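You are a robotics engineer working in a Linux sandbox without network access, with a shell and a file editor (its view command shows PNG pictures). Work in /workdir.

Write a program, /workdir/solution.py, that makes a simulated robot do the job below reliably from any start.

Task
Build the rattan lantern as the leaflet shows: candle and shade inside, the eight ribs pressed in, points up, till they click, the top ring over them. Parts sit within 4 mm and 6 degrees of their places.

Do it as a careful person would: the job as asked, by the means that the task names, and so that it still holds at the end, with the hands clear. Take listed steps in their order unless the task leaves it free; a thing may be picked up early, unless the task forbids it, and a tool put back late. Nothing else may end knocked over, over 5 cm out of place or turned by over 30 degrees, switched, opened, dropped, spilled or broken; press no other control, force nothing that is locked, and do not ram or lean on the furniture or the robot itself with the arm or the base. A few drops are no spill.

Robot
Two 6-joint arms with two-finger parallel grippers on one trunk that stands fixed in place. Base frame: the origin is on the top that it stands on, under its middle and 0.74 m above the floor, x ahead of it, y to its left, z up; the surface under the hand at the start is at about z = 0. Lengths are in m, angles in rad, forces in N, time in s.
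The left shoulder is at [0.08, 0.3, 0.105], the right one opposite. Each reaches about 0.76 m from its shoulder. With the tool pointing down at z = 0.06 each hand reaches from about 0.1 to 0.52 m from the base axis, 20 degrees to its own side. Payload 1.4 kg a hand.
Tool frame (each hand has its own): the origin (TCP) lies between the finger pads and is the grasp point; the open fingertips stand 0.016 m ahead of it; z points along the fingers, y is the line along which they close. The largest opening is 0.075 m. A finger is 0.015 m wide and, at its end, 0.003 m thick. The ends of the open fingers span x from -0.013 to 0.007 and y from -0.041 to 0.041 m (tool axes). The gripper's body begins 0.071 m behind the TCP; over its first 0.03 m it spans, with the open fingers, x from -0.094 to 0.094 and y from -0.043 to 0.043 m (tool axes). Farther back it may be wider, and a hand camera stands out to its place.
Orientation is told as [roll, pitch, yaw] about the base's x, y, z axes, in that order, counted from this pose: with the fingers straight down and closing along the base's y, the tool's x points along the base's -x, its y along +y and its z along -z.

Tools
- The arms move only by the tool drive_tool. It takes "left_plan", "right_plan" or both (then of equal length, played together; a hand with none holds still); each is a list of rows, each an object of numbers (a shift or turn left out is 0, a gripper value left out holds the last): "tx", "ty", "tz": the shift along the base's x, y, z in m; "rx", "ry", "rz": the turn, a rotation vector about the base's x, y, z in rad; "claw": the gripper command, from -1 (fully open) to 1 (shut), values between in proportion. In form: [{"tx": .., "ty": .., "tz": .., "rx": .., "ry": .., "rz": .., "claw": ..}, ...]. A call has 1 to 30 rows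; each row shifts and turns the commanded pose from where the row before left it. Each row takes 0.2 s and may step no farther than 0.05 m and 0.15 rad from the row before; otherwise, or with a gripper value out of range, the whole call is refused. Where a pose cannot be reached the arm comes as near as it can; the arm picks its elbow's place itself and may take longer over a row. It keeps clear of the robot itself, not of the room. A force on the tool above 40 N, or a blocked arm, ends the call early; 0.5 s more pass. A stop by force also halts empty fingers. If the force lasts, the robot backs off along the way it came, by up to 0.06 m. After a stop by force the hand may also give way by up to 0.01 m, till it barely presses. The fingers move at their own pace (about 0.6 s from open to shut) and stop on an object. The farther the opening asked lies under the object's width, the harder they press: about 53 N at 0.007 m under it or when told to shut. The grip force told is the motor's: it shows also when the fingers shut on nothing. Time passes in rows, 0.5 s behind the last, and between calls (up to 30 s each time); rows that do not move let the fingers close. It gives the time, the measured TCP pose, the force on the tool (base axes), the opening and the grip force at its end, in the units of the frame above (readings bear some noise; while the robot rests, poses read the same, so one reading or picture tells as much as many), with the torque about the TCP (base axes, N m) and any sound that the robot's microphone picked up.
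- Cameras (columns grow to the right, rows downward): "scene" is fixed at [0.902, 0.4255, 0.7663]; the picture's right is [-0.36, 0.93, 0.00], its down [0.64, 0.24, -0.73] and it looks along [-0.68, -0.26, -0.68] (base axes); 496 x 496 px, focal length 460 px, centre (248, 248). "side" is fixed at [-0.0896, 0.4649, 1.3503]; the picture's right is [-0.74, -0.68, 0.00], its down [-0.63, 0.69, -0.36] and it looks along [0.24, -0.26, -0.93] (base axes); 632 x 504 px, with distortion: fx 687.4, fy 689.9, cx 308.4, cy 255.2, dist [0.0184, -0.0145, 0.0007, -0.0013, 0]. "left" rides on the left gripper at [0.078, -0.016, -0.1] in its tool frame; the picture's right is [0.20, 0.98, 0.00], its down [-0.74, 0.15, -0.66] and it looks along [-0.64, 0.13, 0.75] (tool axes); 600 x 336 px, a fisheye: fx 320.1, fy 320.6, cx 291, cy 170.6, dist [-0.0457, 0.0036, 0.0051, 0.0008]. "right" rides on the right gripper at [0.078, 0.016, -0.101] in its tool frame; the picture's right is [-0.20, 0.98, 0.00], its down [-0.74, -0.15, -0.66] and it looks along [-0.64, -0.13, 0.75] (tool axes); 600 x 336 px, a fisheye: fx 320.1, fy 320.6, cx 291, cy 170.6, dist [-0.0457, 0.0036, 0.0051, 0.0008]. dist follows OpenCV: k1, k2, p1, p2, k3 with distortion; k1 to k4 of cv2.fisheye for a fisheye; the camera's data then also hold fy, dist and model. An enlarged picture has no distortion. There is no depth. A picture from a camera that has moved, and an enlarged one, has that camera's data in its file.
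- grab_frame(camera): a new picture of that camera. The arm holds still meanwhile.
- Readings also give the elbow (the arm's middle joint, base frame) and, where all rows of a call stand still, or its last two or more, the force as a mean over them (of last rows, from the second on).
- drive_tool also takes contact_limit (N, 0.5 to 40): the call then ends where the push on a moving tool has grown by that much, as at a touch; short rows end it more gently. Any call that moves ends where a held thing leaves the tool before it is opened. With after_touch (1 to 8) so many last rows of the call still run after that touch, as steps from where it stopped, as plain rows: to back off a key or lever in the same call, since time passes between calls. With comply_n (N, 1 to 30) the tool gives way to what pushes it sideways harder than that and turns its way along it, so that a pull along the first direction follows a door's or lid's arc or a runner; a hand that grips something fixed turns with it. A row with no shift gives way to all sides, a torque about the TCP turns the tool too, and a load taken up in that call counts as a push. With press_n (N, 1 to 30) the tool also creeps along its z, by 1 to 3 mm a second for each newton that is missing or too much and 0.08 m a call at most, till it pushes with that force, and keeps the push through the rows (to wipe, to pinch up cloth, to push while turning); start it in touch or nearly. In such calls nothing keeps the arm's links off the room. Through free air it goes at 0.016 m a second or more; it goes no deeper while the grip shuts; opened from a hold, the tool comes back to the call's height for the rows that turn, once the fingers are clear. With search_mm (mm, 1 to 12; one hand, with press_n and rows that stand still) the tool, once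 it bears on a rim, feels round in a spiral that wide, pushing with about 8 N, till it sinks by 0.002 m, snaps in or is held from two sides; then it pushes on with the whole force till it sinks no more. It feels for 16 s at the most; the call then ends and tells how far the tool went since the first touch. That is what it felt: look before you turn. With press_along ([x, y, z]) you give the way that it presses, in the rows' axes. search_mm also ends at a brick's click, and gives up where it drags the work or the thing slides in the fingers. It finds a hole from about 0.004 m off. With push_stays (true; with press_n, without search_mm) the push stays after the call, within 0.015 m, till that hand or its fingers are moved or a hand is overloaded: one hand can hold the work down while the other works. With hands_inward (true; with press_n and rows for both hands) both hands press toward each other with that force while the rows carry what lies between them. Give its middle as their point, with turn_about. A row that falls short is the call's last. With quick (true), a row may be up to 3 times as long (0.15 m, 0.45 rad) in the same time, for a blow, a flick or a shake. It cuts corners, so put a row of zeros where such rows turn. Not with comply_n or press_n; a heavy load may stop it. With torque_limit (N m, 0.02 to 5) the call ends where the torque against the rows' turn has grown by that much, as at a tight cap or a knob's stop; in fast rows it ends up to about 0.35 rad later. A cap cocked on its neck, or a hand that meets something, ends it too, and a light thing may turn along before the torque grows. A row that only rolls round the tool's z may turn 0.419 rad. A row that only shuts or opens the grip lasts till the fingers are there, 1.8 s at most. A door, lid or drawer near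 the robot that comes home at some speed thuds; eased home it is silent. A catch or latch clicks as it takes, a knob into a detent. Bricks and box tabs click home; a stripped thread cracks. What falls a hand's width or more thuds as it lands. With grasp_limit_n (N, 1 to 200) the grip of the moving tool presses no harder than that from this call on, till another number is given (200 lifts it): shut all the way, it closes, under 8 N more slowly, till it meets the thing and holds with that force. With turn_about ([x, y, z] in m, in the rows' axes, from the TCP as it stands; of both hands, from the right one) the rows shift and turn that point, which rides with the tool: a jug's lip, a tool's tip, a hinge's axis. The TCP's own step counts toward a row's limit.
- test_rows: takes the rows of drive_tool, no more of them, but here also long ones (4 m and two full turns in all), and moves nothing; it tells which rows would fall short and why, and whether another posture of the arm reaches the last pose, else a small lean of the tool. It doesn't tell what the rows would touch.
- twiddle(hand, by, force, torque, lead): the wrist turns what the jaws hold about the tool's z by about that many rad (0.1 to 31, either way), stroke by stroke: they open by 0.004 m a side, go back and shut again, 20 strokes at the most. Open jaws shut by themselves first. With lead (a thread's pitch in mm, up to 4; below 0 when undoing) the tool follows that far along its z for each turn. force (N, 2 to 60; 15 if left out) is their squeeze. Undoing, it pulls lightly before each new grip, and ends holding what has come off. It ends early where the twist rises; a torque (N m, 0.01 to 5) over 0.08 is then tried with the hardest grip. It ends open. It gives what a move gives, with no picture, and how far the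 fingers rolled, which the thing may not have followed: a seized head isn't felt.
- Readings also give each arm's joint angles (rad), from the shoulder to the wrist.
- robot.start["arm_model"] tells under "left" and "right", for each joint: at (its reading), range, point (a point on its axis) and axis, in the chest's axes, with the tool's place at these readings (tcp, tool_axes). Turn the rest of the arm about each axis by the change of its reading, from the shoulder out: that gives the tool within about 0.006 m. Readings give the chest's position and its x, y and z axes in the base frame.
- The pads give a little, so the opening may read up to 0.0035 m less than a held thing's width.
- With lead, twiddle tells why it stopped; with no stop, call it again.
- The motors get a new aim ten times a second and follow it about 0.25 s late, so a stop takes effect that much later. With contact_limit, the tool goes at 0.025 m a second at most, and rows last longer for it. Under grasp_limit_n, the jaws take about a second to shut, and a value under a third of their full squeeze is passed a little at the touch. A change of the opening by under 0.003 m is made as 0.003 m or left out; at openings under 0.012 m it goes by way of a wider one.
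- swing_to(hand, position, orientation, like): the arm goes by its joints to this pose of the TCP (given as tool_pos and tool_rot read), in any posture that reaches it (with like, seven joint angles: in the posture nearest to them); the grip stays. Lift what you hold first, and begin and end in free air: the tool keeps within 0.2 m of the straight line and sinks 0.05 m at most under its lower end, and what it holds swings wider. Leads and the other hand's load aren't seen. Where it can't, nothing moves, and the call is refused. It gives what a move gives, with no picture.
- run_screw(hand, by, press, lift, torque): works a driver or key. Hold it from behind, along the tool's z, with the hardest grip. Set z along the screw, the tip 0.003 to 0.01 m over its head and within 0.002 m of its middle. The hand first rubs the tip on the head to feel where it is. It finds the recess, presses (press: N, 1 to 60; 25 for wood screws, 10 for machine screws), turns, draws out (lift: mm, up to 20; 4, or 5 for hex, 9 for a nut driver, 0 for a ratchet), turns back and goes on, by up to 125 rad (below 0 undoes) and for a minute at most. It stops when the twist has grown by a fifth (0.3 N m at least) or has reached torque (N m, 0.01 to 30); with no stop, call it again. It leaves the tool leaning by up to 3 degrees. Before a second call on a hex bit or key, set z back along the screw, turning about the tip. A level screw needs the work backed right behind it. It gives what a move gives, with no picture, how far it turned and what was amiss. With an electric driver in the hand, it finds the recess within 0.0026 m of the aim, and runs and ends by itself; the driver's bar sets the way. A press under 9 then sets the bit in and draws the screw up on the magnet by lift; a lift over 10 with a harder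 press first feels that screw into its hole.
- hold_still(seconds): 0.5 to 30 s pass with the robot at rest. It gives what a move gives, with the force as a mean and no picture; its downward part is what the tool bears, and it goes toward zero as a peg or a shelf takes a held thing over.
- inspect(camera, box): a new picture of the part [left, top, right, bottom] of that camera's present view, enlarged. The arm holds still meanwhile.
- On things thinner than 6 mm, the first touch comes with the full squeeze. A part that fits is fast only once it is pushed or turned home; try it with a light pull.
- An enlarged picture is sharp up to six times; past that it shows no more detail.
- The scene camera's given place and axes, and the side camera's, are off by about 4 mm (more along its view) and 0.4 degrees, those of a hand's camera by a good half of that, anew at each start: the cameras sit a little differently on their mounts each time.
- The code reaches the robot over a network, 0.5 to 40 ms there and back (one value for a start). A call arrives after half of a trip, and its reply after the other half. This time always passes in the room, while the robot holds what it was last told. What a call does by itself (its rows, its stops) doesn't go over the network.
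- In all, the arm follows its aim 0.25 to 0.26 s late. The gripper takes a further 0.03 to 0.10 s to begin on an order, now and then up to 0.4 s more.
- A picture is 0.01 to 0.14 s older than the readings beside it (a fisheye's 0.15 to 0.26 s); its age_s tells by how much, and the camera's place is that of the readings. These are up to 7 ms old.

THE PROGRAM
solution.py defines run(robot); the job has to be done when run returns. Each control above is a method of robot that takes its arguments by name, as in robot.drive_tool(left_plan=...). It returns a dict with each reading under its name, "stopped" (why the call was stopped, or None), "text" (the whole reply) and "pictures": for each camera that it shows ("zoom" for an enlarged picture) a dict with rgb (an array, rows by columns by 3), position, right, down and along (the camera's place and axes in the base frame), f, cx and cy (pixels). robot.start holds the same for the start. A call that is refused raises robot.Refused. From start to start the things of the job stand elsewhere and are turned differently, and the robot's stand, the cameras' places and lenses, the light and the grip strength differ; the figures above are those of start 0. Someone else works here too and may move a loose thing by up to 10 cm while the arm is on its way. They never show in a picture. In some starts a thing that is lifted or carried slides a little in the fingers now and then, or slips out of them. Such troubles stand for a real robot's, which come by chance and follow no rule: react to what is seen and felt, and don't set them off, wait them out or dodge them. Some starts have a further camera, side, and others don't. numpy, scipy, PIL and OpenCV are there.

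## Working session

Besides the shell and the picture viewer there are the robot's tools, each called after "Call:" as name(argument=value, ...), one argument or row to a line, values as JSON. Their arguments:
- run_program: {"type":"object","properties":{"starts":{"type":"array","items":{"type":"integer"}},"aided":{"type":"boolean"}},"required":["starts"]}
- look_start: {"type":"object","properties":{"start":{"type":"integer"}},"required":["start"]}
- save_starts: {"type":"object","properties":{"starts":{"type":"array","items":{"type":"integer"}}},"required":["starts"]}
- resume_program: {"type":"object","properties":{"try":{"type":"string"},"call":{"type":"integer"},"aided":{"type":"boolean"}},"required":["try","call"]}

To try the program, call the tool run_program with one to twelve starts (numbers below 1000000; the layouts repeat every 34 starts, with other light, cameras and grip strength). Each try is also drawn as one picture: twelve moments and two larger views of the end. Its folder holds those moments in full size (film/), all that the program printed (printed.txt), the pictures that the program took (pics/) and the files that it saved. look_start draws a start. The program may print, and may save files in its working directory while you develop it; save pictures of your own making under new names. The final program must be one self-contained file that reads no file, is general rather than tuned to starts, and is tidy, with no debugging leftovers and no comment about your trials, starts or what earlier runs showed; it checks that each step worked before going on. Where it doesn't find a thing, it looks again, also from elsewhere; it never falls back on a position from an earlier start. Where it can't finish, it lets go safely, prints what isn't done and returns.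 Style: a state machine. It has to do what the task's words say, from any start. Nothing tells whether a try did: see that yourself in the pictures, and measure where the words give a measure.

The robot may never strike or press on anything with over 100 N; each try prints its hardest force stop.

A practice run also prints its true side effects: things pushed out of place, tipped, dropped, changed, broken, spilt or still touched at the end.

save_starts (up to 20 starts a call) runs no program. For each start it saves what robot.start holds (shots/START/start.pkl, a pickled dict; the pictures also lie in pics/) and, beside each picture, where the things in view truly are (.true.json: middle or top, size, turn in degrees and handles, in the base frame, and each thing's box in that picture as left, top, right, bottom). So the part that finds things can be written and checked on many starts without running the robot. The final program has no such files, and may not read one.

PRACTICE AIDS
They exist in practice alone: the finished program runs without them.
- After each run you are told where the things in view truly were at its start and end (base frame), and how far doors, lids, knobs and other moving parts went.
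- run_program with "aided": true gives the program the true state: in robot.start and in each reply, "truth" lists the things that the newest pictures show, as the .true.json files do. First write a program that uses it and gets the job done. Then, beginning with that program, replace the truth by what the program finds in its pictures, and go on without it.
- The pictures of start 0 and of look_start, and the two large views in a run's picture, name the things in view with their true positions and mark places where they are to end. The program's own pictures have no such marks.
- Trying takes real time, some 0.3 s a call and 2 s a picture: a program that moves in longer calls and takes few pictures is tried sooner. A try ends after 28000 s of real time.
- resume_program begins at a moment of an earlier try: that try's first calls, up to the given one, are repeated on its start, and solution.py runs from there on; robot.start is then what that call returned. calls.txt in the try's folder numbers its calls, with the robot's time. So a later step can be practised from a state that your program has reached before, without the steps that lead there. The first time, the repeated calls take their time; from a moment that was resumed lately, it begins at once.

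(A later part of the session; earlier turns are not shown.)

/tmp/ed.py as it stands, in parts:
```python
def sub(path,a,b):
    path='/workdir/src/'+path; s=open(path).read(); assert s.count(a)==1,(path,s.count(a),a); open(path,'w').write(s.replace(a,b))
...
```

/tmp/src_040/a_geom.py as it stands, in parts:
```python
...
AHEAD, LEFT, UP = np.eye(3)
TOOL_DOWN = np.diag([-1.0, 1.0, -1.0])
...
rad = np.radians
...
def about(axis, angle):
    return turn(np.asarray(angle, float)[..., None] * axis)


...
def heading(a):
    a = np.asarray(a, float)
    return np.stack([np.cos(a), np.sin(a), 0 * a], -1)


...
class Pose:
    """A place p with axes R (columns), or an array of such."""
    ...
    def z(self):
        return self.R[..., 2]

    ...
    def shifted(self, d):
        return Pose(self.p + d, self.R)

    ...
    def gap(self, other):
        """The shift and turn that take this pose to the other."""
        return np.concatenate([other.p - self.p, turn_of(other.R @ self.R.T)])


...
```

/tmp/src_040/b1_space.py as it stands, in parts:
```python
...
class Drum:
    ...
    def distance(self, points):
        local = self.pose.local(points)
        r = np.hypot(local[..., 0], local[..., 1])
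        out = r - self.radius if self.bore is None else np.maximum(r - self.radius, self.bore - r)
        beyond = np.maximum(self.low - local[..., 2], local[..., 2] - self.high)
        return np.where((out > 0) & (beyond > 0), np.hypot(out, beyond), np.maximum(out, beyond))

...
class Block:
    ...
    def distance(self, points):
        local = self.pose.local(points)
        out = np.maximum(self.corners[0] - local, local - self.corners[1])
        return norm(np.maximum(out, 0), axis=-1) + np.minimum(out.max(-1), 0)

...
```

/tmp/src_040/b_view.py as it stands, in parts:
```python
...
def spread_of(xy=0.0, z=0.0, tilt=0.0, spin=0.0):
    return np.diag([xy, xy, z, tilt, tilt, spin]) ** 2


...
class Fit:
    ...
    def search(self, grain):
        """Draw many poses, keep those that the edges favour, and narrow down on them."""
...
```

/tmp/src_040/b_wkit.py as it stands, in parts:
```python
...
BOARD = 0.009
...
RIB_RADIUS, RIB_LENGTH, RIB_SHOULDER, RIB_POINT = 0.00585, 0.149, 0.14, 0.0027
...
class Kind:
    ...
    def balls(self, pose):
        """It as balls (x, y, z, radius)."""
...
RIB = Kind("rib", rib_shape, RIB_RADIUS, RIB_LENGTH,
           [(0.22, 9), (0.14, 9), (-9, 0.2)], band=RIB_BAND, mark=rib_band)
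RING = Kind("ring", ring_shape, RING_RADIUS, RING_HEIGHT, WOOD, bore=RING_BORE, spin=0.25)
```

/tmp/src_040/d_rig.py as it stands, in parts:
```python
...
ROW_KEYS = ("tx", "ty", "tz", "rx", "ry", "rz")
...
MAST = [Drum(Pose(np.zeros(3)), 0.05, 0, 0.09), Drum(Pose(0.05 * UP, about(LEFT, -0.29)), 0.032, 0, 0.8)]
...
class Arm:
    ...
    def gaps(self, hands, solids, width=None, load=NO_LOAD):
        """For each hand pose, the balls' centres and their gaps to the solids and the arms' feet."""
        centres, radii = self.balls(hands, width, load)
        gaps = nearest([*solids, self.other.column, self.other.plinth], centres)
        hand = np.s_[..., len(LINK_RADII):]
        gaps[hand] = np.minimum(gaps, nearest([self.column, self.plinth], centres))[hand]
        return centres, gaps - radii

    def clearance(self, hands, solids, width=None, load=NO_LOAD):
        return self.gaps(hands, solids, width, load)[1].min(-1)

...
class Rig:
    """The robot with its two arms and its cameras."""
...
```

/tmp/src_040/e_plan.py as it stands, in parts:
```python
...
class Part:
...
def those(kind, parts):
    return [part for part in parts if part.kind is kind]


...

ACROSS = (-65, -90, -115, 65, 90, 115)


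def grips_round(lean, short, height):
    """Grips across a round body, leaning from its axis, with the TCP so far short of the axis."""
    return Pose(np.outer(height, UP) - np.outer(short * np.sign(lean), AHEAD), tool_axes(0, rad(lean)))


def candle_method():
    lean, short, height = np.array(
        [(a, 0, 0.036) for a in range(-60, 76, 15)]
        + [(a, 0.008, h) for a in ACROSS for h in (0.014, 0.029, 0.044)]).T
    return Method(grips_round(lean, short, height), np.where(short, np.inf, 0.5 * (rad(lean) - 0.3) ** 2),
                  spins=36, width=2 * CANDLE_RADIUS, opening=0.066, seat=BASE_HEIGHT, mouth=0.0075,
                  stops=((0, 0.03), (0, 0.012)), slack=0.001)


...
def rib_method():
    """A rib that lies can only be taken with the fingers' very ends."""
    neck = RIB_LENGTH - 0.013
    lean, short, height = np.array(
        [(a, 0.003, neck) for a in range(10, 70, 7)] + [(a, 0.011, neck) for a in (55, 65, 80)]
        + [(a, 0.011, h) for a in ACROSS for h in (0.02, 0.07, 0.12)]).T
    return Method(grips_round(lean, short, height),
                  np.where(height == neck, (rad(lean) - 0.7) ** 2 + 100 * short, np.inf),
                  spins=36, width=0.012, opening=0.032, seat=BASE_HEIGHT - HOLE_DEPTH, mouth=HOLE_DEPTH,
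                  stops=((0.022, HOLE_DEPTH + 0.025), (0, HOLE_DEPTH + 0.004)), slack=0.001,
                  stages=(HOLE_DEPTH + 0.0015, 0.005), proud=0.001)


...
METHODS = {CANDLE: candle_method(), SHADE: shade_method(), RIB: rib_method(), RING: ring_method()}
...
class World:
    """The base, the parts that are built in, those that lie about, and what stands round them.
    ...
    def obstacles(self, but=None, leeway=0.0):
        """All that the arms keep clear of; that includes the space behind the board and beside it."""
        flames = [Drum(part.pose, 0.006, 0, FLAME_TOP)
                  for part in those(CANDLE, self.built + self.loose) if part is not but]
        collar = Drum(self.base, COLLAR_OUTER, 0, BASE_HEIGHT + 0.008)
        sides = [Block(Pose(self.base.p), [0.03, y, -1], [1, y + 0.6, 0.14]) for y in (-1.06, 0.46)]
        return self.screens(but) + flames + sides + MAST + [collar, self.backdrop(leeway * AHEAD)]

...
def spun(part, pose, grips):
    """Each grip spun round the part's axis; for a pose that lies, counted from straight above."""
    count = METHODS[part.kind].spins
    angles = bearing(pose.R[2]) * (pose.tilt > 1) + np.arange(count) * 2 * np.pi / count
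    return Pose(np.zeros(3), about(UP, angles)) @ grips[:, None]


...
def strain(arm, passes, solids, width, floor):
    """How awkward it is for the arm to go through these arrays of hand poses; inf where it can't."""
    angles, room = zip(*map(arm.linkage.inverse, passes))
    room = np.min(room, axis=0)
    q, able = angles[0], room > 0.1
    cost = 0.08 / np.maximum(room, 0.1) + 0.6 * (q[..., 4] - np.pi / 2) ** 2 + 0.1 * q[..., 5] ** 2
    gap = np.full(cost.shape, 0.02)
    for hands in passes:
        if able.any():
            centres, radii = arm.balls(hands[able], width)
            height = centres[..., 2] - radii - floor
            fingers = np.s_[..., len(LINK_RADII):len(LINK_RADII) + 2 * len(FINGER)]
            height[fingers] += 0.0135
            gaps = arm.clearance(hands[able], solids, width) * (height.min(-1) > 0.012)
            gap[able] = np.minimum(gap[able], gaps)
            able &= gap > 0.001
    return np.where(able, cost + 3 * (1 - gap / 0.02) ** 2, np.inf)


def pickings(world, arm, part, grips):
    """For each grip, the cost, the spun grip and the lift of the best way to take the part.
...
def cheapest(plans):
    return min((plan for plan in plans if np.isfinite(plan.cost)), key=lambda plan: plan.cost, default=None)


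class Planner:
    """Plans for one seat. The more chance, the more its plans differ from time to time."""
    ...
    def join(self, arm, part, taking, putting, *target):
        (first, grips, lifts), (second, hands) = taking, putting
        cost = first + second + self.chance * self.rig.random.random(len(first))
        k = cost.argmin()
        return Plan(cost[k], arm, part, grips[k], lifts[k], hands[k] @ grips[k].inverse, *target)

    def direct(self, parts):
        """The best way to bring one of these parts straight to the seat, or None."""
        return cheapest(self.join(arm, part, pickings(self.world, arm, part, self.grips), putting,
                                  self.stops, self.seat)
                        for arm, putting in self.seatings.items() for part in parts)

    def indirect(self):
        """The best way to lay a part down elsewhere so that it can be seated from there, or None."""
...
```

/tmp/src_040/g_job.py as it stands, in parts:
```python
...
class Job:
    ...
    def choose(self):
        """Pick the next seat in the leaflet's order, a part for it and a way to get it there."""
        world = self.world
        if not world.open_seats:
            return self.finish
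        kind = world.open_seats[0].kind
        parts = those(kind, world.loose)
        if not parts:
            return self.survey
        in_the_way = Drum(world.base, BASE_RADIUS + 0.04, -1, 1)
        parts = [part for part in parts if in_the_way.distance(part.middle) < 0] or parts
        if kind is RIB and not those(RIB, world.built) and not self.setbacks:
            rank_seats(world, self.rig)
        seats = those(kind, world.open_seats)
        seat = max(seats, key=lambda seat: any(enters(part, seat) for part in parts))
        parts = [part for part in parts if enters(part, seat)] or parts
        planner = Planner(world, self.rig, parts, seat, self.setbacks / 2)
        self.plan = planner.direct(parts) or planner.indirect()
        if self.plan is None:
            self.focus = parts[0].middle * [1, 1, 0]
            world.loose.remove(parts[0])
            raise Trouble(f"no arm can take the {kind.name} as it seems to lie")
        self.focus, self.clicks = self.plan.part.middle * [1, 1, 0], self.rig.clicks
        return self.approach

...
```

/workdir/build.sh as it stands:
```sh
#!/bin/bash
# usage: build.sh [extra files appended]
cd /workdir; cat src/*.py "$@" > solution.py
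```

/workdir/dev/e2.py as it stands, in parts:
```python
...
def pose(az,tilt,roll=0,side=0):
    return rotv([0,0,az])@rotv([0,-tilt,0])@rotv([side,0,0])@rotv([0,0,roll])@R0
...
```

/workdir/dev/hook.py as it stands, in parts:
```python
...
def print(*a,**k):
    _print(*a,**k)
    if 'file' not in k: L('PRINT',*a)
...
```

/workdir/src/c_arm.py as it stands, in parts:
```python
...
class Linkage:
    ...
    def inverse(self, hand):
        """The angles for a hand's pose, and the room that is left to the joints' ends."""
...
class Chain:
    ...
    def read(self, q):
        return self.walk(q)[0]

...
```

Call:
run_program(
  starts=[5100],
  aided=true,
)

```text
start 5100: the program ran to its end; ended at 11 s after 8 calls; force stops 0; side effects: none; picture: runs/043_start5100/film.png
truly, at the start (base frame, m): battery candle middle [0.251, 0.382, 0.047], turned -117.0 degrees; woven shade middle [0.229, 0.511, 0.062], turned 80.0 degrees; top ring middle [0.395, 0.345, 0.017], turned -90.0 degrees; cane rib middle [0.285, -0.04, 0.084], turned -90.0 degrees; cane rib middle [0.285, -0.095, 0.084], turned -90.0 degrees; cane rib middle [0.285, -0.15, 0.084], turned -90.0 degrees; cane rib middle [0.285, -0.205, 0.084], turned -90.0 degrees; cane rib middle [0.37, -0.04, 0.084], turned -90.0 degrees; cane rib middle [0.37, -0.095, 0.084], turned -90.0 degrees; cane rib middle [0.37, -0.15, 0.084], turned -90.0 degrees; cane rib middle [0.37, -0.205, 0.084], turned -90.0 degrees; lantern base middle [0.32, 0.15, 0.024], turned -90.0 degrees; lantern work board middle [0.34, 0.15, 0.018], turned -90.0 degrees; leaflet middle [0.626, 0.228, 0.133], turned -88.0 degrees; teal work t-shirt middle [0.466, 0.698, 0.046], its own corners (two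 of the hem, then the upper outer ends) [[0.509, 0.797, 0.002], [0.49, 0.765, 0.002], [0.426, 0.795, 0.031], [0.44, 0.794, 0.004]], the middle of its top edge [0.445, 0.64, 0.079], 12% lying open
truly, at the end (base frame, m): battery candle middle [0.251, 0.382, 0.047], turned -117.0 degrees; woven shade middle [0.229, 0.511, 0.062], turned 80.0 degrees; top ring middle [0.395, 0.345, 0.017], turned -90.0 degrees; cane rib middle [0.285, -0.04, 0.084], turned -90.0 degrees; cane rib middle [0.285, -0.095, 0.084], turned -90.0 degrees; cane rib middle [0.285, -0.15, 0.084], turned -90.0 degrees; cane rib middle [0.285, -0.205, 0.084], turned -90.0 degrees; cane rib middle [0.37, -0.04, 0.084], turned -90.0 degrees; cane rib middle [0.37, -0.095, 0.084], turned -90.0 degrees; cane rib middle [0.37, -0.15, 0.084], turned -90.0 degrees; cane rib middle [0.37, -0.205, 0.084], turned -90.0 degrees; lantern base middle [0.32, 0.15, 0.024], turned -90.0 degrees; lantern work board middle [0.34, 0.15, 0.018], turned -90.0 degrees; leaflet middle [0.626, 0.228, 0.133], turned -88.0 degrees; teal work t-shirt middle [0.466, 0.698, 0.046], its own corners (two of the hem, then the upper outer ends) [[0.509, 0.797, 0.002], [0.49, 0.765, 0.002], [0.426, 0.795, 0.031], [0.44, 0.794, 0.004]], the middle of its top edge [0.445, 0.64, 0.079], 12% lying open
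 inf, inf, inf, inf, inf, inf, inf, inf, inf, inf, inf]
right [ 0.06 -0.3   0.  ] [-148.  173.] [inf, inf, inf, inf, inf, inf, inf, inf, inf, inf, inf, inf, inf, inf, inf, inf, inf, inf, inf, inf, inf, inf, inf, inf, inf, inf, 1.9, inf, inf, inf]
0 right seat False cost 4.8 [0.027 0.081 0.017] [ 0. -0. -1.] clear 0.008 
    right hand would fall short: row 3, 4, 5, 6, 7, 8, 9, 10, 11, 12, 13 (row 3: joint 4 at its end (1 is at the shoulder); short by 0.025 m and 0.087 rad; another posture of the arm reaches the last pose)
1 right seat False cost 7.5 [0.027 0.081 0.017] [ 0. -0. -1.] clear 0.008 
    right hand would fall short: row 3, 4, 5, 6, 7, 8, 9, 10, 11, 12, 13 (row 3: joint 4 at its end (1 is at the shoulder); short by 0.025 m and 0.087 rad; another posture of the arm reaches the last pose)
2 right seat False cost 9.4 [0.027 0.081 0.017] [ 0. -0. -1.] clear 0.008 
    right hand would fall short: row 3, 4, 5, 6, 7, 8, 9, 10, 11, 12, 13 (row 3: joint 4 at its end (1 is at the shoulder); short by 0.025 m and 0.087 rad; another posture of the arm reaches the last pose)
3 right seat False cost 11.5 [0.027 0.081 0.017] [ 0. -0. -1.] clear 0.008 
    right hand would fall short: row 3, 4, 5, 6, 7, 8, 9, 10, 11, 12, 13 (row 3: joint 4 at its end (1 is at the shoulder); short by 0.025 m and 0.087 rad; another posture of the arm reaches the last pose)
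4 right seat False cost 14.8 [0.027 0.081 0.017] [ 0. -0. -1.] clear 0.008 
    right hand would fall short: row 3, 4, 5, 6, 7, 8, 9, 10, 11, 12, 13 (row 3: joint 4 at its end (1 is at the shoulder); short by 0.025 m and 0.087 rad; another posture of the arm reaches the last pose)
5 right seat False cost 18.0 [0.027 0.081 0.017] [ 0. -0. -1.] clear 0.008 
    right hand would fall short: row 3, 4, 5, 6, 7, 8, 9, 10, 11, 12, 13 (row 3: joint 4 at its end (1 is at the shoulder); short by 0.025 m and 0.087 rad; another posture of the arm reaches the last pose)
6 right seat False cost 18.3 [0.027 0.081 0.017] [ 0. -0. -1.] clear 0.008 
    right hand would fall short: row 3, 4, 5, 6, 7, 8, 9, 10, 11, 12, 13 (row 3: joint 4 at its end (1 is at the shoulder); short by 0.025 m and 0.087 rad; another posture of the arm reaches the last pose)
7 right seat False cost 21.9 [0.027 0.081 0.017] [ 0. -0. -1.] clear 0.008 
    right hand would fall short: row 3, 4, 5, 6, 7, 8, 9, 10, 11, 12, 13 (row 3: joint 4 at its end (1 is at the shoulder); short by 0.025 m and 0.087 rad; another posture of the arm reaches the last pose)
```

```bash
cd /workdir && python - <<'EOF'
import json,glob,os
L=[l.split() for l in open('runs/042_start5100/calls.txt')]
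out=[]
for n,t,_,c in L:
    n=int(n)
    if n<835 or n>1010: continue
    s=f'{n}:{c[0]}'
    for f in glob.glob(f'runs/042_start5100/pics/{n-1}_*.json') if c in('inspect','grab_frame') else []:
        d=json.load(open(f)); p=d['position']
        s+=('F' if p[2]>0.6 else str([round(x*1e3) for x in p]).replace(' ',''))
    out.append(s+(f'@{float(t):.0f}' if c=='drive_tool' else ''))
print(' '.join(out))
EOF
```

```text
835:g[200,42,422] 836:t 837:d@974 838:g[214,111,361] 839:t 840:d@981 841:t 842:d@982 843:g 844:t 845:d@989 846:t 847:d@990 848:t 849:d@995 850:g 851:t 852:d@1001 853:gF 854:gF 855:iF 856:i 857:t 858:d@1011 859:t 860:d@1016 861:i 862:t 863:d@1021 864:d@1022 865:i 866:t 867:d@1023 868:i 869:t 870:d@1025 871:i 872:t 873:d@1026 874:t 875:d@1029 876:t 877:d@1032 878:t 879:d@1039 880:d@1040 881:t 882:d@1043 883:g 884:t 885:d@1050 886:t 887:d@1054 888:g 889:t 890:d@1056 891:g[176,112,373] 892:t 893:d@1063 894:t 895:d@1068 896:g 897:t 898:d@1073 899:g 900:g 901:iF 902:iF 903:t 904:d@1080 905:t 906:d@1081 907:t 908:d@1085 909:g[36,-129,130] 910:t 911:d@1087 912:g 913:t 914:d@1094 915:t 916:d@1098 917:g 918:t 919:d@1103 920:t 921:d@1109 922:g 923:t 924:d@1116 925:g 926:g 927:i 928:i 929:t 930:d@1130 931:t 932:d@1137 933:i 934:t 935:d@1140 936:d@1141 937:i[252,242,339] 938:t 939:d@1143 940:i[309,88,291] 941:t 942:d@1144 943:t 944:d@1147 945:t 946:d@1150 947:t 948:d@1156 949:d@1157 950:t 951:d@1161 952:g 953:t 954:d@1163 955:g 956:t 957:d@1170 958:t 959:d@1173 960:g 961:t 962:d@1178 963:t 964:d@1184 965:g 966:t 967:d@1189 968:g 969:g 970:i 971:i[170,-132,383] 972:t 973:d@1199 974:t 975:d@1204 976:iF 977:t 978:d@1208 979:d@1209 980:i 981:t 982:d@1211 983:i 984:t 985:d@1212 986:t 987:d@1215 988:t 989:d@1218 990:t 991:d@1224 992:d@1225 993:t 994:d@1230 995:g 996:t 997:d@1236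 998:g 999:t 1000:d@1238 1001:g[124,101,437] 1002:t 1003:d@1244 1004:t 1005:d@1250 1006:g 1007:t 1008:d@1256 1009:g[198,286,321] 1010:g
```

```bash
cd /workdir && cat > dev/probe_mast.py <<'EOF'

import pickle,re
def run(robot):
    rig=Rig(robot); R=np.random.default_rng(1); out=[]
    while len(out)<420:
        arm=rig.arms[R.choice(['left','right'])]; what=['mast','mast','own'][len(out)%3]
        tilt=rad(R.choice([0,25,25,R.uniform(0,50)])); Rm=about(heading(R.uniform(-np.pi,np.pi)),tilt)@about(UP,R.uniform(-np.pi,np.pi))@TOOL_DOWN
        centre=np.zeros(3) if what=='mast' else arm.foot
        d=heading(R.uniform(-2,2)); z=R.uniform(0.012,0.03) if R.random()<0.7 else R.uniform(0.03,0.15)
        rs=np.arange(0.3,0.0,-0.004); hands=Pose(centre+rs[:,None]*d+z*UP,np.tile(Rm,(len(rs),1,1)))
        q,room=arm.linkage.inverse(hands); cl=arm.clearance(hands,MAST,0.032)
        if not (cl<0.0).any(): continue
        k=np.argmax(cl<0.0); ks=np.arange(k-14,min(k+8,len(rs)))
        if ks[0]<0 or (room[ks[:17]]<0.03).any() or np.abs(np.diff(q[ks],axis=0)).max()>0.3: continue
        q0=q[ks[0]]; q1=q0.copy(); q1[0]=0
        path=[arm.q+(q1-arm.q)*s for s in (.25,.5,.75,1)]+[q1+(q0-q1)*s for s in (.25,.5,.75)]
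        poses=[arm.aim]+[arm.chain.read(x) for x in path]+[hands[i] for i in ks]
        rows=[dict(zip(ROW_KEYS,map(float,a.gap(b)))) for a,b in zip(poses,poses[1:])]
        try: t=robot.test_rows(**{arm.side+'_plan':rows})['text']
        except robot.Refused as e: t='refused '+str(e)
        out.append((what,arm.side,hands.p[ks],Rm,t))
    pickle.dump(out,open('probe.pkl','wb')); pickle.dump(robot.start,open('start.pkl','wb'))
EOF
./build.sh dev/probe_mast.py
```

```text
(no output)
```

Call:
run_program(
  starts=[5100],
  aided=true,
)

```text
start 5100: the program ran to its end; ended at 15 s after 420 calls; force stops 0; side effects: none; picture: runs/044_start5100/film.png
truly, at the start (base frame, m): battery candle middle [0.251, 0.382, 0.047], turned -117.0 degrees; woven shade middle [0.229, 0.511, 0.062], turned 80.0 degrees; top ring middle [0.395, 0.345, 0.017], turned -90.0 degrees; cane rib middle [0.285, -0.04, 0.084], turned -90.0 degrees; cane rib middle [0.285, -0.095, 0.084], turned -90.0 degrees; cane rib middle [0.285, -0.15, 0.084], turned -90.0 degrees; cane rib middle [0.285, -0.205, 0.084], turned -90.0 degrees; cane rib middle [0.37, -0.04, 0.084], turned -90.0 degrees; cane rib middle [0.37, -0.095, 0.084], turned -90.0 degrees; cane rib middle [0.37, -0.15, 0.084], turned -90.0 degrees; cane rib middle [0.37, -0.205, 0.084], turned -90.0 degrees; lantern base middle [0.32, 0.15, 0.024], turned -90.0 degrees; lantern work board middle [0.34, 0.15, 0.018], turned -90.0 degrees; leaflet middle [0.626, 0.228, 0.133], turned -88.0 degrees; teal work t-shirt middle [0.466, 0.698, 0.046], its own corners (two of the hem, then the upper outer ends) [[0.509, 0.797, 0.002], [0.49, 0.765, 0.002], [0.426, 0.795, 0.031], [0.44, 0.794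, 0.004]], the middle of its top edge [0.445, 0.64, 0.079], 12% lying open
truly, at the end (base frame, m): battery candle middle [0.251, 0.382, 0.047], turned -117.0 degrees; woven shade middle [0.229, 0.511, 0.062], turned 80.0 degrees; top ring middle [0.395, 0.345, 0.017], turned -90.0 degrees; cane rib middle [0.285, -0.04, 0.084], turned -90.0 degrees; cane rib middle [0.285, -0.095, 0.084], turned -90.0 degrees; cane rib middle [0.285, -0.15, 0.084], turned -90.0 degrees; cane rib middle [0.285, -0.205, 0.084], turned -90.0 degrees; cane rib middle [0.37, -0.04, 0.084], turned -90.0 degrees; cane rib middle [0.37, -0.095, 0.084], turned -90.0 degrees; cane rib middle [0.37, -0.15, 0.084], turned -90.0 degrees; cane rib middle [0.37, -0.205, 0.084], turned -90.0 degrees; lantern base middle [0.32, 0.15, 0.024], turned -90.0 degrees; lantern work board middle [0.34, 0.15, 0.018], turned -90.0 degrees; leaflet middle [0.626, 0.228, 0.133], turned -88.0 degrees; teal work t-shirt middle [0.466, 0.698, 0.046], its own corners (two of the hem, then the upper outer ends) [[0.509, 0.797, 0.002], [0.49, 0.765, 0.002], [0.426, 0.795, 0.031], [0.44, 0.794, 0.004]], the middle of its top edge [0.445, 0.64, 0.079], 12% lying open
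```

```bash
cd /workdir && cat > dev/an_probe.py <<'EOF'
exec(open('/workdir/dev/lib.py').read())
import re,collections,types
D=glob.glob('runs/044_*')[0]
out=pickle.load(open(D+'/probe.pkl','rb')); rig=Rig(types.SimpleNamespace(start=pickle.load(open(D+'/start.pkl','rb'))))
C=collections.Counter(); rec=[]
for what,side,ps,Rm,t in out:
    m=re.search(r'fall short: row ([\d, ]+) \(row (\d+): (.*?); short',t)
    why=m.group(3) if m else t[:60]; C[what,why]+=1
    arm=rig.arms[side]; hands=Pose(ps,np.tile(Rm,(len(ps),1,1)))
    if m:
        rows=[int(x) for x in m.group(1).split(',')]; k=min(r for r in rows)-8
        if k<0: C['early']+=1; continue
    else: k=len(ps)-1
    cen,g=arm.gaps(hands[k],MAST,0.032); rec.append((what,side,why,k,g.min(),g.argmin(),hands[k],bool(m)))
if __name__=='__main__':
    for k,v in C.items(): print(k,v)
    for what in 'mast','own':
        for why in {r[2] for r in rec if r[0]==what}:
            g=np.array([r[4] for r in rec if r[0]==what and r[2]==why])*1e3
            print(what,why,len(g),np.percentile(g,[0,10,25,50,75,90,100]).round())
EOF
python dev/an_probe.py
```

```text
('mast', "the arm would meet the robot's body") 259
('own', "the arm would meet the robot's body") 122
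('own', 'every row is in reach') 18
early 17
('mast', 'every row is in reach') 21
mast every row is in reach 21 [-27. -19. -14. -10.  -2.   3.  20.]
mast the arm would meet the robot's body 242 [-31. -17. -11.  -1.   6.  13.  61.]
own every row is in reach 18 [-32. -28. -22. -20. -14.  -9.  -6.]
own the arm would meet the robot's body 122 [-28. -17. -10.  -2.   6.  16.  24.]
```

```bash
cd /workdir && cat > /tmp/a2.py <<'EOF'
__name__='x'
exec(open('/workdir/dev/an_probe.py').read())
for what in 'mast','own':
  for w in 0.0,0.032,0.075:
    G=[];B=[]
    for r in rec:
        if r[0]==what and r[7]:
            cen,g=rig.arms[r[1]].gaps(r[6],MAST,w); G.append(g.min()); B.append(g.argmin())
    G=np.array(G)*1e3;B=np.array(B); print(what,w,np.percentile(G,[0,5,25,50,75,95,100]).round())
    if w:
        for name,m in dict(link=B<9,finger=(B>=9)&(B<49),palm=(B>=49)&(B<61),body=(B>=61)&(B<65),cam=B>=65).items():
            if m.any(): print('    ',name,m.sum(),np.percentile(G[m],[0,10,50,90,100]).round())
# TCP distance to the mast's axis for straight-down hands against the tool-frame direction of the mast
import matplotlib; matplotlib.use('Agg')
EOF
python /tmp/a2.py 2>&1 | tail -32; python - <<'EOF'
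import pickle
o=pickle.load(open('/workdir/runs/044_start5100/probe.pkl','rb'))
for x in o[:3]: print(x[-1])
EOF
```

```text
mast 0.0 [-31. -19. -10.   1.  11.  23.  61.]
mast 0.032 [-31. -20. -11.  -1.   6.  15.  61.]
     link 8 [-31. -26. -16.  14.  61.]
     finger 122 [-24. -17.  -1.  14.  20.]
     palm 57 [-19.  -6.   7.  14.  15.]
     body 2 [-20. -19. -15. -11. -10.]
     cam 53 [-28. -17.  -9.   1.   7.]
mast 0.075 [-31. -19. -12.  -8.  -4.   2.  54.]
     link 7 [-31. -26. -19.  -7.  -6.]
     finger 175 [-23. -16.  -6.   0.  54.]
     palm 11 [-19. -14. -11.  -5.  -2.]
     body 2 [-20. -19. -15. -11. -10.]
     cam 47 [-28. -18. -11.  -5.   2.]
own 0.0 [-28. -18. -10.   2.  14.  22.  28.]
own 0.032 [-28. -19. -10.  -2.   6.  20.  24.]
     finger 65 [-21. -14.   1.  11.  24.]
     palm 17 [-6. -2. 15. 22. 24.]
     body 4 [-28. -25.  -9.   3.   4.]
     cam 36 [-25. -19.  -9.  -1.   1.]
own 0.075 [-28. -21. -15.  -9.  -4.   4.  11.]
     finger 83 [-23. -19.  -9.   3.  11.]
     body 3 [-28. -26. -18.  -4.  -0.]
     cam 36 [-25. -19.  -9.  -2.   1.]
Traceback (most recent call last):
  File "/tmp/a2.py", line 14, in <module>
    import matplotlib; matplotlib.use('Agg')
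    ^^^^^^^^^^^^^^^^^
ModuleNotFoundError: No module named 'matplotlib'
left hand would fall short: row 24, 25, 26, 27, 28, 29 (row 24: the arm would meet the robot's body; short by 0.004 m and 0.0 rad; no clear posture reaches the last pose from here)
left hand would fall short: row 25, 26, 27, 28, 29 (row 25: the arm would meet the robot's body; short by 0.005 m and 0.0 rad; no clear posture reaches the last pose from here; it does with the tool turned by [-0.227, 0.07, 0.105] rad about the base axes)
right hand would fall short: row 19, 20, 21, 22, 23, 24, 25, 26, 27, 28, 29 (row 19: the arm would meet the robot's body; short by 0.005 m and 0.0 rad; no clear posture reaches the last pose from here)
```

```bash
cd /workdir && sed -i 's/    while len(out)<420:/    for a in rig.arms.values(): a.grip(0.032)\n    while len(out)<420:/' dev/probe_mast.py && ./build.sh dev/probe_mast.py
```

```text
(no output)
```

Call:
run_program(
  starts=[5100],
  aided=true,
)

```text
start 5100: the program ran to its end; ended at 18 s after 422 calls; force stops 0; side effects: none; picture: runs/045_start5100/film.png
truly, at the start (base frame, m): battery candle middle [0.251, 0.382, 0.047], turned -117.0 degrees; woven shade middle [0.229, 0.511, 0.062], turned 80.0 degrees; top ring middle [0.395, 0.345, 0.017], turned -90.0 degrees; cane rib middle [0.285, -0.04, 0.084], turned -90.0 degrees; cane rib middle [0.285, -0.095, 0.084], turned -90.0 degrees; cane rib middle [0.285, -0.15, 0.084], turned -90.0 degrees; cane rib middle [0.285, -0.205, 0.084], turned -90.0 degrees; cane rib middle [0.37, -0.04, 0.084], turned -90.0 degrees; cane rib middle [0.37, -0.095, 0.084], turned -90.0 degrees; cane rib middle [0.37, -0.15, 0.084], turned -90.0 degrees; cane rib middle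 [0.37, -0.205, 0.084], turned -90.0 degrees; lantern base middle [0.32, 0.15, 0.024], turned -90.0 degrees; lantern work board middle [0.34, 0.15, 0.018], turned -90.0 degrees; leaflet middle [0.626, 0.228, 0.133], turned -88.0 degrees; teal work t-shirt middle [0.466, 0.698, 0.046], its own corners (two of the hem, then the upper outer ends) [[0.509, 0.797, 0.002], [0.49, 0.765, 0.002], [0.426, 0.795, 0.031], [0.44, 0.794, 0.004]], the middle of its top edge [0.445, 0.64, 0.079], 12% lying open
truly, at the end (base frame, m): battery candle middle [0.251, 0.382, 0.047], turned -117.0 degrees; woven shade middle [0.229, 0.511, 0.062], turned 80.0 degrees; top ring middle [0.395, 0.345, 0.017], turned -90.0 degrees; cane rib middle [0.285, -0.04, 0.084], turned -90.0 degrees; cane rib middle [0.285, -0.095, 0.084], turned -90.0 degrees; cane rib middle [0.285, -0.15, 0.084], turned -90.0 degrees; cane rib middle [0.285, -0.205, 0.084], turned -90.0 degrees; cane rib middle [0.37, -0.04, 0.084], turned -90.0 degrees; cane rib middle [0.37, -0.095, 0.084], turned -90.0 degrees; cane rib middle [0.37, -0.15, 0.084], turned -90.0 degrees; cane rib middle [0.37, -0.205, 0.084], turned -90.0 degrees; lantern base middle [0.32, 0.15, 0.024], turned -90.0 degrees; lantern work board middle [0.34, 0.15, 0.018], turned -90.0 degrees; leaflet middle [0.626, 0.228, 0.133], turned -88.0 degrees; teal work t-shirt middle [0.466, 0.698, 0.046], its own corners (two of the hem, then the upper outer ends) [[0.509, 0.797, 0.002], [0.49, 0.765, 0.002], [0.426, 0.795, 0.031], [0.44, 0.794, 0.004]], the middle of its top edge [0.445, 0.64, 0.079], 12% lying open
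```

```bash
cd /workdir && sed -i 's/044_/045_/' dev/an_probe.py && sed -i '/matplotlib/d' /tmp/a2.py && python /tmp/a2.py; python - <<'EOF'
import pickle
a,b=(pickle.load(open(f'/workdir/runs/{r}_start5100/probe.pkl','rb')) for r in('044','045'))
print(sum(x[-1][:45]==y[-1][:45] for x,y in zip(a,b)),len(a))
EOF
```

```text
mast 0.0 [-31. -19. -12.  -7.  -1.   8.  61.]
mast 0.032 [-31. -21. -14.  -9.  -6.  -1.  61.]
     link 9 [-31. -29. -19.   7.  61.]
     finger 138 [-23. -17.  -8.  -2.   3.]
     palm 37 [-22. -17. -11.  -5.  -3.]
     body 3 [-20. -18. -10.  -7.  -6.]
     cam 51 [-28. -18. -11.  -5.   2.]
mast 0.075 [-35. -29. -22. -15.  -9.  -2.  54.]
     link 7 [-31. -29. -23. -11.  -7.]
     finger 171 [-35. -28. -18.  -5.  54.]
     palm 10 [-17. -15.  -9.  -5.  -1.]
     body 3 [-20. -18. -10.  -7.  -6.]
     cam 47 [-28. -18. -11.  -5.   8.]
own 0.0 [-28. -21. -12.  -6.  -0.   5.   9.]
own 0.032 [-28. -22. -16. -10.  -5.   2.   5.]
     finger 58 [-24. -20. -11.  -1.   5.]
     palm 18 [-25. -18.  -4.   2.   3.]
     body 4 [-28. -26. -20. -16. -16.]
     cam 36 [-25. -19. -10.  -2.   1.]
own 0.075 [-33. -30. -24. -18. -12.  -2.   1.]
     finger 76 [-33. -29. -20. -12.  -4.]
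     palm 1 [-25. -25. -25. -25. -25.]
     body 2 [-28. -27. -23. -19. -18.]
     cam 37 [-25. -19.  -9.  -2.   1.]
154 420
```

```bash
cd /workdir && cat > dev/cover.py <<'EOF'
exec(open('/workdir/dev/lib.py').read())
import types
rig=Rig(types.SimpleNamespace(start=pickle.load(open('runs/044_start5100/start.pkl','rb'))))
def mkworld():
    world=World(Pose([0.32,0.15,BOARD])); seats=those(RIB,world.open_seats); keep=seats[5]
    world.built=[s for s in world.open_seats if s.kind is not RING and s is not keep]; world.open_seats=[keep,world.open_seats[-1]]
    return world,keep
def lying(mid,a):
    d=heading(a); R=np.c_[np.cross(UP,d),UP,d]; R=np.c_[np.cross(R[:,1],d),R[:,1],d]
    return Part(RIB,Pose(np.r_[mid[:2],0.006]-RIB_LENGTH/2*d,R),spread_of())
def samples(n,seed=0):
    R=np.random.default_rng(seed); S={'mast':[],'plinth':[],'open':[]}
    body=[MAST[0]]+[a.plinth for a in rig.arms.values()]
    while min(map(len,S.values()))<n:
        # roll from the board toward the robot till something is met
        a=np.pi/2+R.normal(0,0.5); go=-heading(a-np.pi/2); mid=np.array([0.17,R.uniform(-0.42,0.42),0.006]); hit='open'
        for k in range(int(R.uniform(0,0.4)/0.002)):
            pts=mid+np.outer(np.linspace(-0.5,0.5,25)*RIB_LENGTH,heading(a))
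            ds=[b.distance(pts).min() for b in body]
            if min(ds)<0.007: hit='mast' if np.argmin(ds)==0 else 'plinth'; break
            mid=mid+0.002*go
        if mid[0]>-0.06 and len(S[hit])<n: S[hit].append(lying(mid,a+np.pi*R.integers(2)))
    return S
def best(world,rib,grips):
    world.loose=[rib]; res=[]
    for arm in rig.arms.values():
        c,g,l=pickings(world,arm,rib,grips)
        res+=[(arm.clearance(rib.pose@g[k],MAST,0.032)) for k in np.flatnonzero(np.isfinite(c))]
    return max(res,default=-1)
if __name__=='__main__':
    world,keep=mkworld(); S=samples(60)
    def G(leans,hs):
        lean,h=np.array([(s*a,h) for a in leans for s in(1,-1) for h in hs]).T
        return grips_round(lean,0.011+0*h,h)
    for name,g,app in [('now',METHODS[RIB].grips,0.075),('ends',G((65,90,115),(0.008,0.07,0.138)),0.075),('dense',G((50,65,78,90,102,115,130),(0.008,0.03,0.07,0.11,0.138)),0.075),('dense short',G((50,65,78,90,102,115,130),(0.008,0.03,0.07,0.11,0.138)),0.04)]:
        APPROACH=Pose([0,0,-app])
        print(name,{k:[float(np.mean(np.array(b)>t).round(2)) for b in [[best(world,r,g) for r in v]] for t in(0,0.01,0.02)] for k,v in S.items()})
EOF
time python dev/cover.py
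```

```text
now {'mast': [0.82, 0.37, 0.32], 'plinth': [0.78, 0.68, 0.47], 'open': [0.93, 0.78, 0.65]}
ends {'mast': [0.78, 0.33, 0.3], 'plinth': [0.73, 0.6, 0.53], 'open': [0.92, 0.82, 0.65]}
dense {'mast': [0.93, 0.45, 0.32], 'plinth': [0.88, 0.73, 0.6], 'open': [0.92, 0.85, 0.72]}
dense short {'mast': [0.93, 0.52, 0.32], 'plinth': [0.88, 0.77, 0.6], 'open': [0.92, 0.87, 0.73]}
real	0m39.108s
user	0m36.273s
sys	0m1.410s
```

```bash
cd /workdir && cat > /tmp/cov2.py <<'EOF'
__name__='x'
exec(open('/workdir/dev/cover.py').read())
world,keep=mkworld(); S=samples(50)
def G(leans,hs):
    lean,h=np.array([(s*a,h) for a in leans for s in(1,-1) for h in hs]).T
    return grips_round(lean,0.011+0*h,h)
def best2(rib,grips,side,width):
    world.loose=[rib]; top=-1
    g=spun(rib,rib.pose,grips); hands=rib.pose@g
    m=np.abs(hands.R[...,2,1])<np.sin(rad(side+1)); m&=hands.z[...,2]<0; hands=hands[m]
    for arm in rig.arms.values():
        ok=np.min([arm.linkage.inverse(h)[1] for h in (hands,hands@APPROACH,hands.shifted(0.05*UP))],0)>0.1
        if not ok.any(): continue
        h=hands[ok]; cen,r=arm.balls(h,width); low=(cen[...,2]-r)[:,49:].min(-1)>0.012
        c=np.minimum(arm.clearance(h,world.obstacles(rib),width),arm.clearance(h@APPROACH,world.obstacles(rib),width))
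        top=max(top,np.where(low,c,-1).max())
    return top
for name,g in [('now',G((65,90,115),(0.02,0.07,0.12))),('ends',G((65,90,115),(0.01,0.07,0.136))),('5x5',G((50,70,90,110,130),(0.01,0.04,0.07,0.1,0.136))),('5x3',G((50,70,90,110,130),(0.01,0.07,0.136)))]:
  for side in 0,10,20:
    print(name,side,{k:[float(np.mean(np.array(b)>t).round(2)) for b in [[best2(r,g,side,0.032) for r in v]] for t in(0,0.005,0.01,0.018)] for k,v in S.items()})
EOF
time python /tmp/cov2.py
```

```text
now 0 {'mast': [0.86, 0.68, 0.34, 0.28], 'plinth': [0.76, 0.66, 0.58, 0.42], 'open': [0.92, 0.88, 0.78, 0.62]}
now 10 {'mast': [0.96, 0.88, 0.68, 0.46], 'plinth': [0.92, 0.86, 0.76, 0.6], 'open': [0.96, 0.94, 0.84, 0.76]}
now 20 {'mast': [1.0, 0.92, 0.76, 0.52], 'plinth': [0.92, 0.9, 0.8, 0.66], 'open': [0.98, 0.94, 0.92, 0.84]}
ends 0 {'mast': [0.8, 0.68, 0.34, 0.28], 'plinth': [0.74, 0.68, 0.56, 0.5], 'open': [0.92, 0.9, 0.8, 0.6]}
ends 10 {'mast': [0.94, 0.86, 0.62, 0.5], 'plinth': [0.96, 0.9, 0.82, 0.62], 'open': [0.96, 0.94, 0.92, 0.76]}
ends 20 {'mast': [1.0, 0.92, 0.68, 0.52], 'plinth': [0.96, 0.94, 0.9, 0.74], 'open': [1.0, 0.94, 0.94, 0.86]}
5x5 0 {'mast': [0.98, 0.88, 0.46, 0.32], 'plinth': [0.86, 0.84, 0.8, 0.66], 'open': [0.92, 0.92, 0.86, 0.66]}
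5x5 10 {'mast': [1.0, 1.0, 0.88, 0.58], 'plinth': [0.96, 0.92, 0.88, 0.76], 'open': [0.98, 0.94, 0.94, 0.82]}
5x5 20 {'mast': [1.0, 1.0, 0.96, 0.68], 'plinth': [0.98, 0.94, 0.9, 0.8], 'open': [1.0, 0.96, 0.96, 0.88]}
5x3 0 {'mast': [0.86, 0.72, 0.44, 0.32], 'plinth': [0.86, 0.82, 0.72, 0.64], 'open': [0.92, 0.92, 0.86, 0.62]}
5x3 10 {'mast': [0.94, 0.88, 0.7, 0.52], 'plinth': [0.96, 0.92, 0.88, 0.7], 'open': [0.98, 0.94, 0.94, 0.78]}
5x3 20 {'mast': [1.0, 0.92, 0.8, 0.56], 'plinth': [0.96, 0.94, 0.9, 0.78], 'open': [1.0, 0.96, 0.96, 0.86]}
real	0m21.874s
user	0m21.528s
sys	0m0.168s
```

```bash
cd /workdir && python - <<'EOF'
exec(open('/tmp/ed.py').read())
sub('e_plan.py','''ACROSS = (-65, -90, -115, 65, 90, 115)


''','')
sub('e_plan.py','''        + [(a, 0.008, h) for a in ACROSS for h in (0.014, 0.029, 0.044)]).T''',
'''        + [(a, 0.008, h) for a in (-65, -90, -115, 65, 90, 115) for h in (0.014, 0.029, 0.044)]).T''')
sub('e_plan.py','''        + [(a, 0.011, h) for a in ACROSS for h in (0.02, 0.07, 0.12)]).T''',
'''        + [(side * a, 0.011, h) for side in (-1, 1) for a in range(50, 131, 20)
           for h in (0.018, 0.045, 0.072, 0.099, 0.126)]).T''')
sub('e_plan.py','''    """How awkward it is for the arm to go through these arrays of hand poses; inf where it can't."""''',
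'''    """How awkward it is for the arm to go through these arrays of hand poses; inf where it can't.

    The fingertips may graze the floor; the rest of the arm keeps well over it.
    """''')
sub('e_plan.py','''            height[fingers] += 0.0135
''','''            height[fingers] += 0.0155
            cost[able] += 0.8 * (height[fingers].min(-1) < 0.014)
''')
sub('g_job.py','''        self.plan = planner.direct(parts) or planner.indirect()
''','''        self.plan = planner.direct(parts)
        if self.plan is None or self.setbacks > 2:
            self.plan = cheapest(filter(None, [self.plan, planner.indirect()]))
''')
EOF
grep -n ACROSS src/*.py; cat > /tmp/cov3.py <<'EOF'
__name__='x'
exec(open('/workdir/dev/cover.py').read())
world,keep=mkworld(); S=samples(14,3); S['real']=[lying(np.array([0.044,0.039]),rad(112))]
for k,v in S.items():
    o=[]
    for rib in v:
        world.loose=[rib]; t=time.time(); pl=Planner(world,rig,[rib],keep,0); plan=pl.direct([rib]) or pl.indirect()
        if plan is None: o.append('none'); continue
        h=rib.pose@plan.grip
        o.append(f"{plan.arm.side[0]}{'D' if plan.seat else 'I'} c{plan.cost:.0f} g{plan.arm.clearance(h,MAST,0.032)*1e3:.0f} s{np.degrees(np.arcsin(abs(h.R[2,1]))):.0f} {time.time()-t:.0f}s")
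    print(k,o)
EOF
python /tmp/cov3.py
```

```text
mast ['lI c6 g9 s0 2s', 'lI c6 g11 s10 2s', 'lI c4 g18 s10 2s', 'lI c6 g8 s0 2s', 'rD c2 g23 s10 1s', 'lI c5 g7 s0 2s', 'lI c6 g19 s10 1s', 'rI c6 g8 s0 2s', 'lI c6 g10 s10 2s', 'lI c3 g30 s0 3s', 'lI c5 g13 s10 2s', 'rI c3 g21 s0 2s', 'lI c4 g11 s0 2s', 'rD c2 g48 s10 1s']
plinth ['rD c6 g84 s10 1s', 'lD c4 g56 s0 1s', 'rD c5 g3 s0 1s', 'rI c4 g11 s0 2s', 'lD c5 g7 s0 1s', 'rD c3 g18 s0 1s', 'lI c4 g26 s0 2s', 'lD c5 g27 s0 1s', 'none', 'rI c5 g12 s10 2s', 'lI c5 g14 s0 3s', 'lD c4 g39 s0 1s', 'lD c7 g11 s10 1s', 'lD c4 g63 s0 1s']
open ['rI c4 g16 s0 2s', 'rD c3 g52 s0 1s', 'lI c3 g25 s0 3s', 'rI c3 g19 s0 3s', 'lI c3 g19 s0 3s', 'lI c3 g69 s0 3s', 'lI c3 g16 s0 3s', 'lI c3 g35 s0 3s', 'rI c3 g31 s0 3s', 'lI c3 g19 s0 3s', 'rI c3 g17 s0 3s', 'rI c5 g9 s10 2s', 'rI c3 g21 s0 2s', 'rI c4 g14 s0 3s']
real ['lI c5 g5 s0 2s']
```

```bash
cd /workdir && echo "_OPT.update(VIEWS=True)" > dev/opt.py && ./build.sh dev/hook.py && awk 'length>109' src/*.py | wc -l
```

```text
0
```

Call:
run_program(
  starts=[5100,5105],
)

```text
start 5100: the program ran to its end; ended at 892 s after 834 calls; force stops 0; side effects: none; picture: runs/046_start5100/film.png
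truly, at the start (base frame, m): battery candle middle [0.251, 0.382, 0.047], turned -117.0 degrees; woven shade middle [0.229, 0.511, 0.062], turned 80.0 degrees; top ring middle [0.395, 0.345, 0.017], turned -90.0 degrees; cane rib middle [0.285, -0.04, 0.084], turned -90.0 degrees; cane rib middle [0.285, -0.095, 0.084], turned -90.0 degrees; cane rib middle [0.285, -0.15, 0.084], turned -90.0 degrees; cane rib middle [0.285, -0.205, 0.084], turned -90.0 degrees; cane rib middle [0.37, -0.04, 0.084], turned -90.0 degrees; cane rib middle [0.37, -0.095, 0.084], turned -90.0 degrees; cane rib middle [0.37, -0.15, 0.084], turned -90.0 degrees; cane rib middle [0.37, -0.205, 0.084], turned -90.0 degrees; lantern base middle [0.32, 0.15, 0.024], turned -90.0 degrees; lantern work board middle [0.34, 0.15, 0.018], turned -90.0 degrees; leaflet middle [0.626, 0.228, 0.133], turned -88.0 degrees; teal work t-shirt middle [0.466, 0.698, 0.046], its own corners (two of the hem, then the upper outer ends) [[0.509, 0.797, 0.002], [0.49, 0.765, 0.002], [0.426, 0.795, 0.031], [0.44, 0.794, 0.004]], the middle of its top edge [0.445, 0.64, 0.079], 12% lying open
truly, at the end (base frame, m): battery candle middle [0.321, 0.151, 0.069], turned 162.0 degrees; woven shade middle [0.322, 0.151, 0.084], turned -5.0 degrees; top ring middle [0.321, 0.151, 0.144], turned -136.0 degrees; cane rib middle [0.377, 0.15, 0.092], turned -31.0 degrees; cane rib middle [0.279, 0.111, 0.092], turned -91.0 degrees; cane rib middle [0.319, 0.094, 0.092], turned -16.0 degrees; cane rib middle [0.263, 0.152, 0.092], turned -10.0 degrees; cane rib middle [0.36, 0.11, 0.092], turned -78.0 degrees; cane rib middle [0.28, 0.192, 0.092], turned -20.0 degrees; cane rib middle [0.36, 0.191, 0.092], turned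 -73.0 degrees; cane rib middle [0.32, 0.208, 0.092], turned -15.0 degrees; lantern base middle [0.32, 0.151, 0.024], turned -91.0 degrees; lantern work board middle [0.34, 0.15, 0.018], turned -90.0 degrees; teal work t-shirt middle [0.466, 0.698, 0.046], its own corners (two of the hem, then the upper outer ends) [[0.509, 0.797, 0.002], [0.49, 0.765, 0.002], [0.426, 0.795, 0.031], [0.44, 0.794, 0.004]], the middle of its top edge [0.445, 0.64, 0.079], 12% lying open
grasp: the left arm stopped in row 6 (left hand): the held thing left the tool; the commanded pose is now the measured one
grasp: the rib is not where it was seen
All parts are in their places; 8 of 8 ribs were heard to click.
865 s, 834 calls

start 5105: the program ran to its end; ended at 898 s after 863 calls; force stops 0; side effects: none; picture: runs/046_start5105/film.png
truly, at the start (base frame, m): battery candle middle [0.212, 0.418, 0.047], turned -60.0 degrees; woven shade middle [0.31, 0.485, 0.062], turned -90.0 degrees; top ring middle [0.395, 0.345, 0.017], turned -90.0 degrees; cane rib middle [0.285, -0.04, 0.084], turned -90.0 degrees; cane rib middle [0.285, -0.095, 0.084], turned -90.0 degrees; cane rib middle [0.285, -0.15, 0.084], turned -90.0 degrees; cane rib middle [0.285, -0.205, 0.084], turned -90.0 degrees; cane rib middle [0.37, -0.04, 0.084], turned -90.0 degrees; cane rib middle [0.37, -0.095, 0.084], turned -90.0 degrees; cane rib middle [0.37, -0.15, 0.084], turned -90.0 degrees; cane rib middle [0.37, -0.205, 0.084], turned -90.0 degrees; lantern base middle [0.32, 0.15, 0.024], turned -90.0 degrees; lantern work board middle [0.34, 0.15, 0.018], turned -90.0 degrees; leaflet middle [0.627, 0.208, 0.133], turned -91.0 degrees; teal work t-shirt middle [0.466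, 0.698, 0.046], its own corners (two of the hem, then the upper outer ends) [[0.509, 0.797, 0.002], [0.49, 0.765, 0.002], [0.426, 0.795, 0.031], [0.44, 0.794, 0.004]], the middle of its top edge [0.445, 0.64, 0.079], 12% lying open
truly, at the end (base frame, m): battery candle middle [0.321, 0.149, 0.069], turned -136.0 degrees; woven shade middle [0.322, 0.151, 0.084], turned -159.0 degrees; top ring middle [0.321, 0.149, 0.144], turned -134.0 degrees; cane rib middle [0.378, 0.15, 0.092], turned -31.0 degrees; cane rib middle [0.264, 0.149, 0.092], turned -32.0 degrees; cane rib middle [0.321, 0.093, 0.092], turned -102.0 degrees; cane rib middle [0.281, 0.109, 0.092], turned -38.0 degrees; cane rib middle [0.361, 0.11, 0.092], turned -78.0 degrees; cane rib middle [0.28, 0.19, 0.092], turned -8.0 degrees; cane rib middle [0.36, 0.19, 0.092], turned -55.0 degrees; cane rib middle [0.32, 0.207, 0.092], turned -10.0 degrees; lantern base middle [0.321, 0.15, 0.024], turned -89.0 degrees; lantern work board middle [0.34, 0.15, 0.018], turned -90.0 degrees; teal work t-shirt middle [0.466, 0.698, 0.046], its own corners (two of the hem, then the upper outer ends) [[0.509, 0.797, 0.002], [0.49, 0.765, 0.002], [0.426, 0.795, 0.031], [0.44, 0.794, 0.004]], the middle of its top edge [0.445, 0.64, 0.079], 12% lying open
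grasp: the candle is not where it was seen
grasp: the left arm stopped in row 10 (left hand): the held thing left the tool; the commanded pose is now the measured one
All parts are in their places; 8 of 8 ribs were heard to click.
878 s, 863 calls
```

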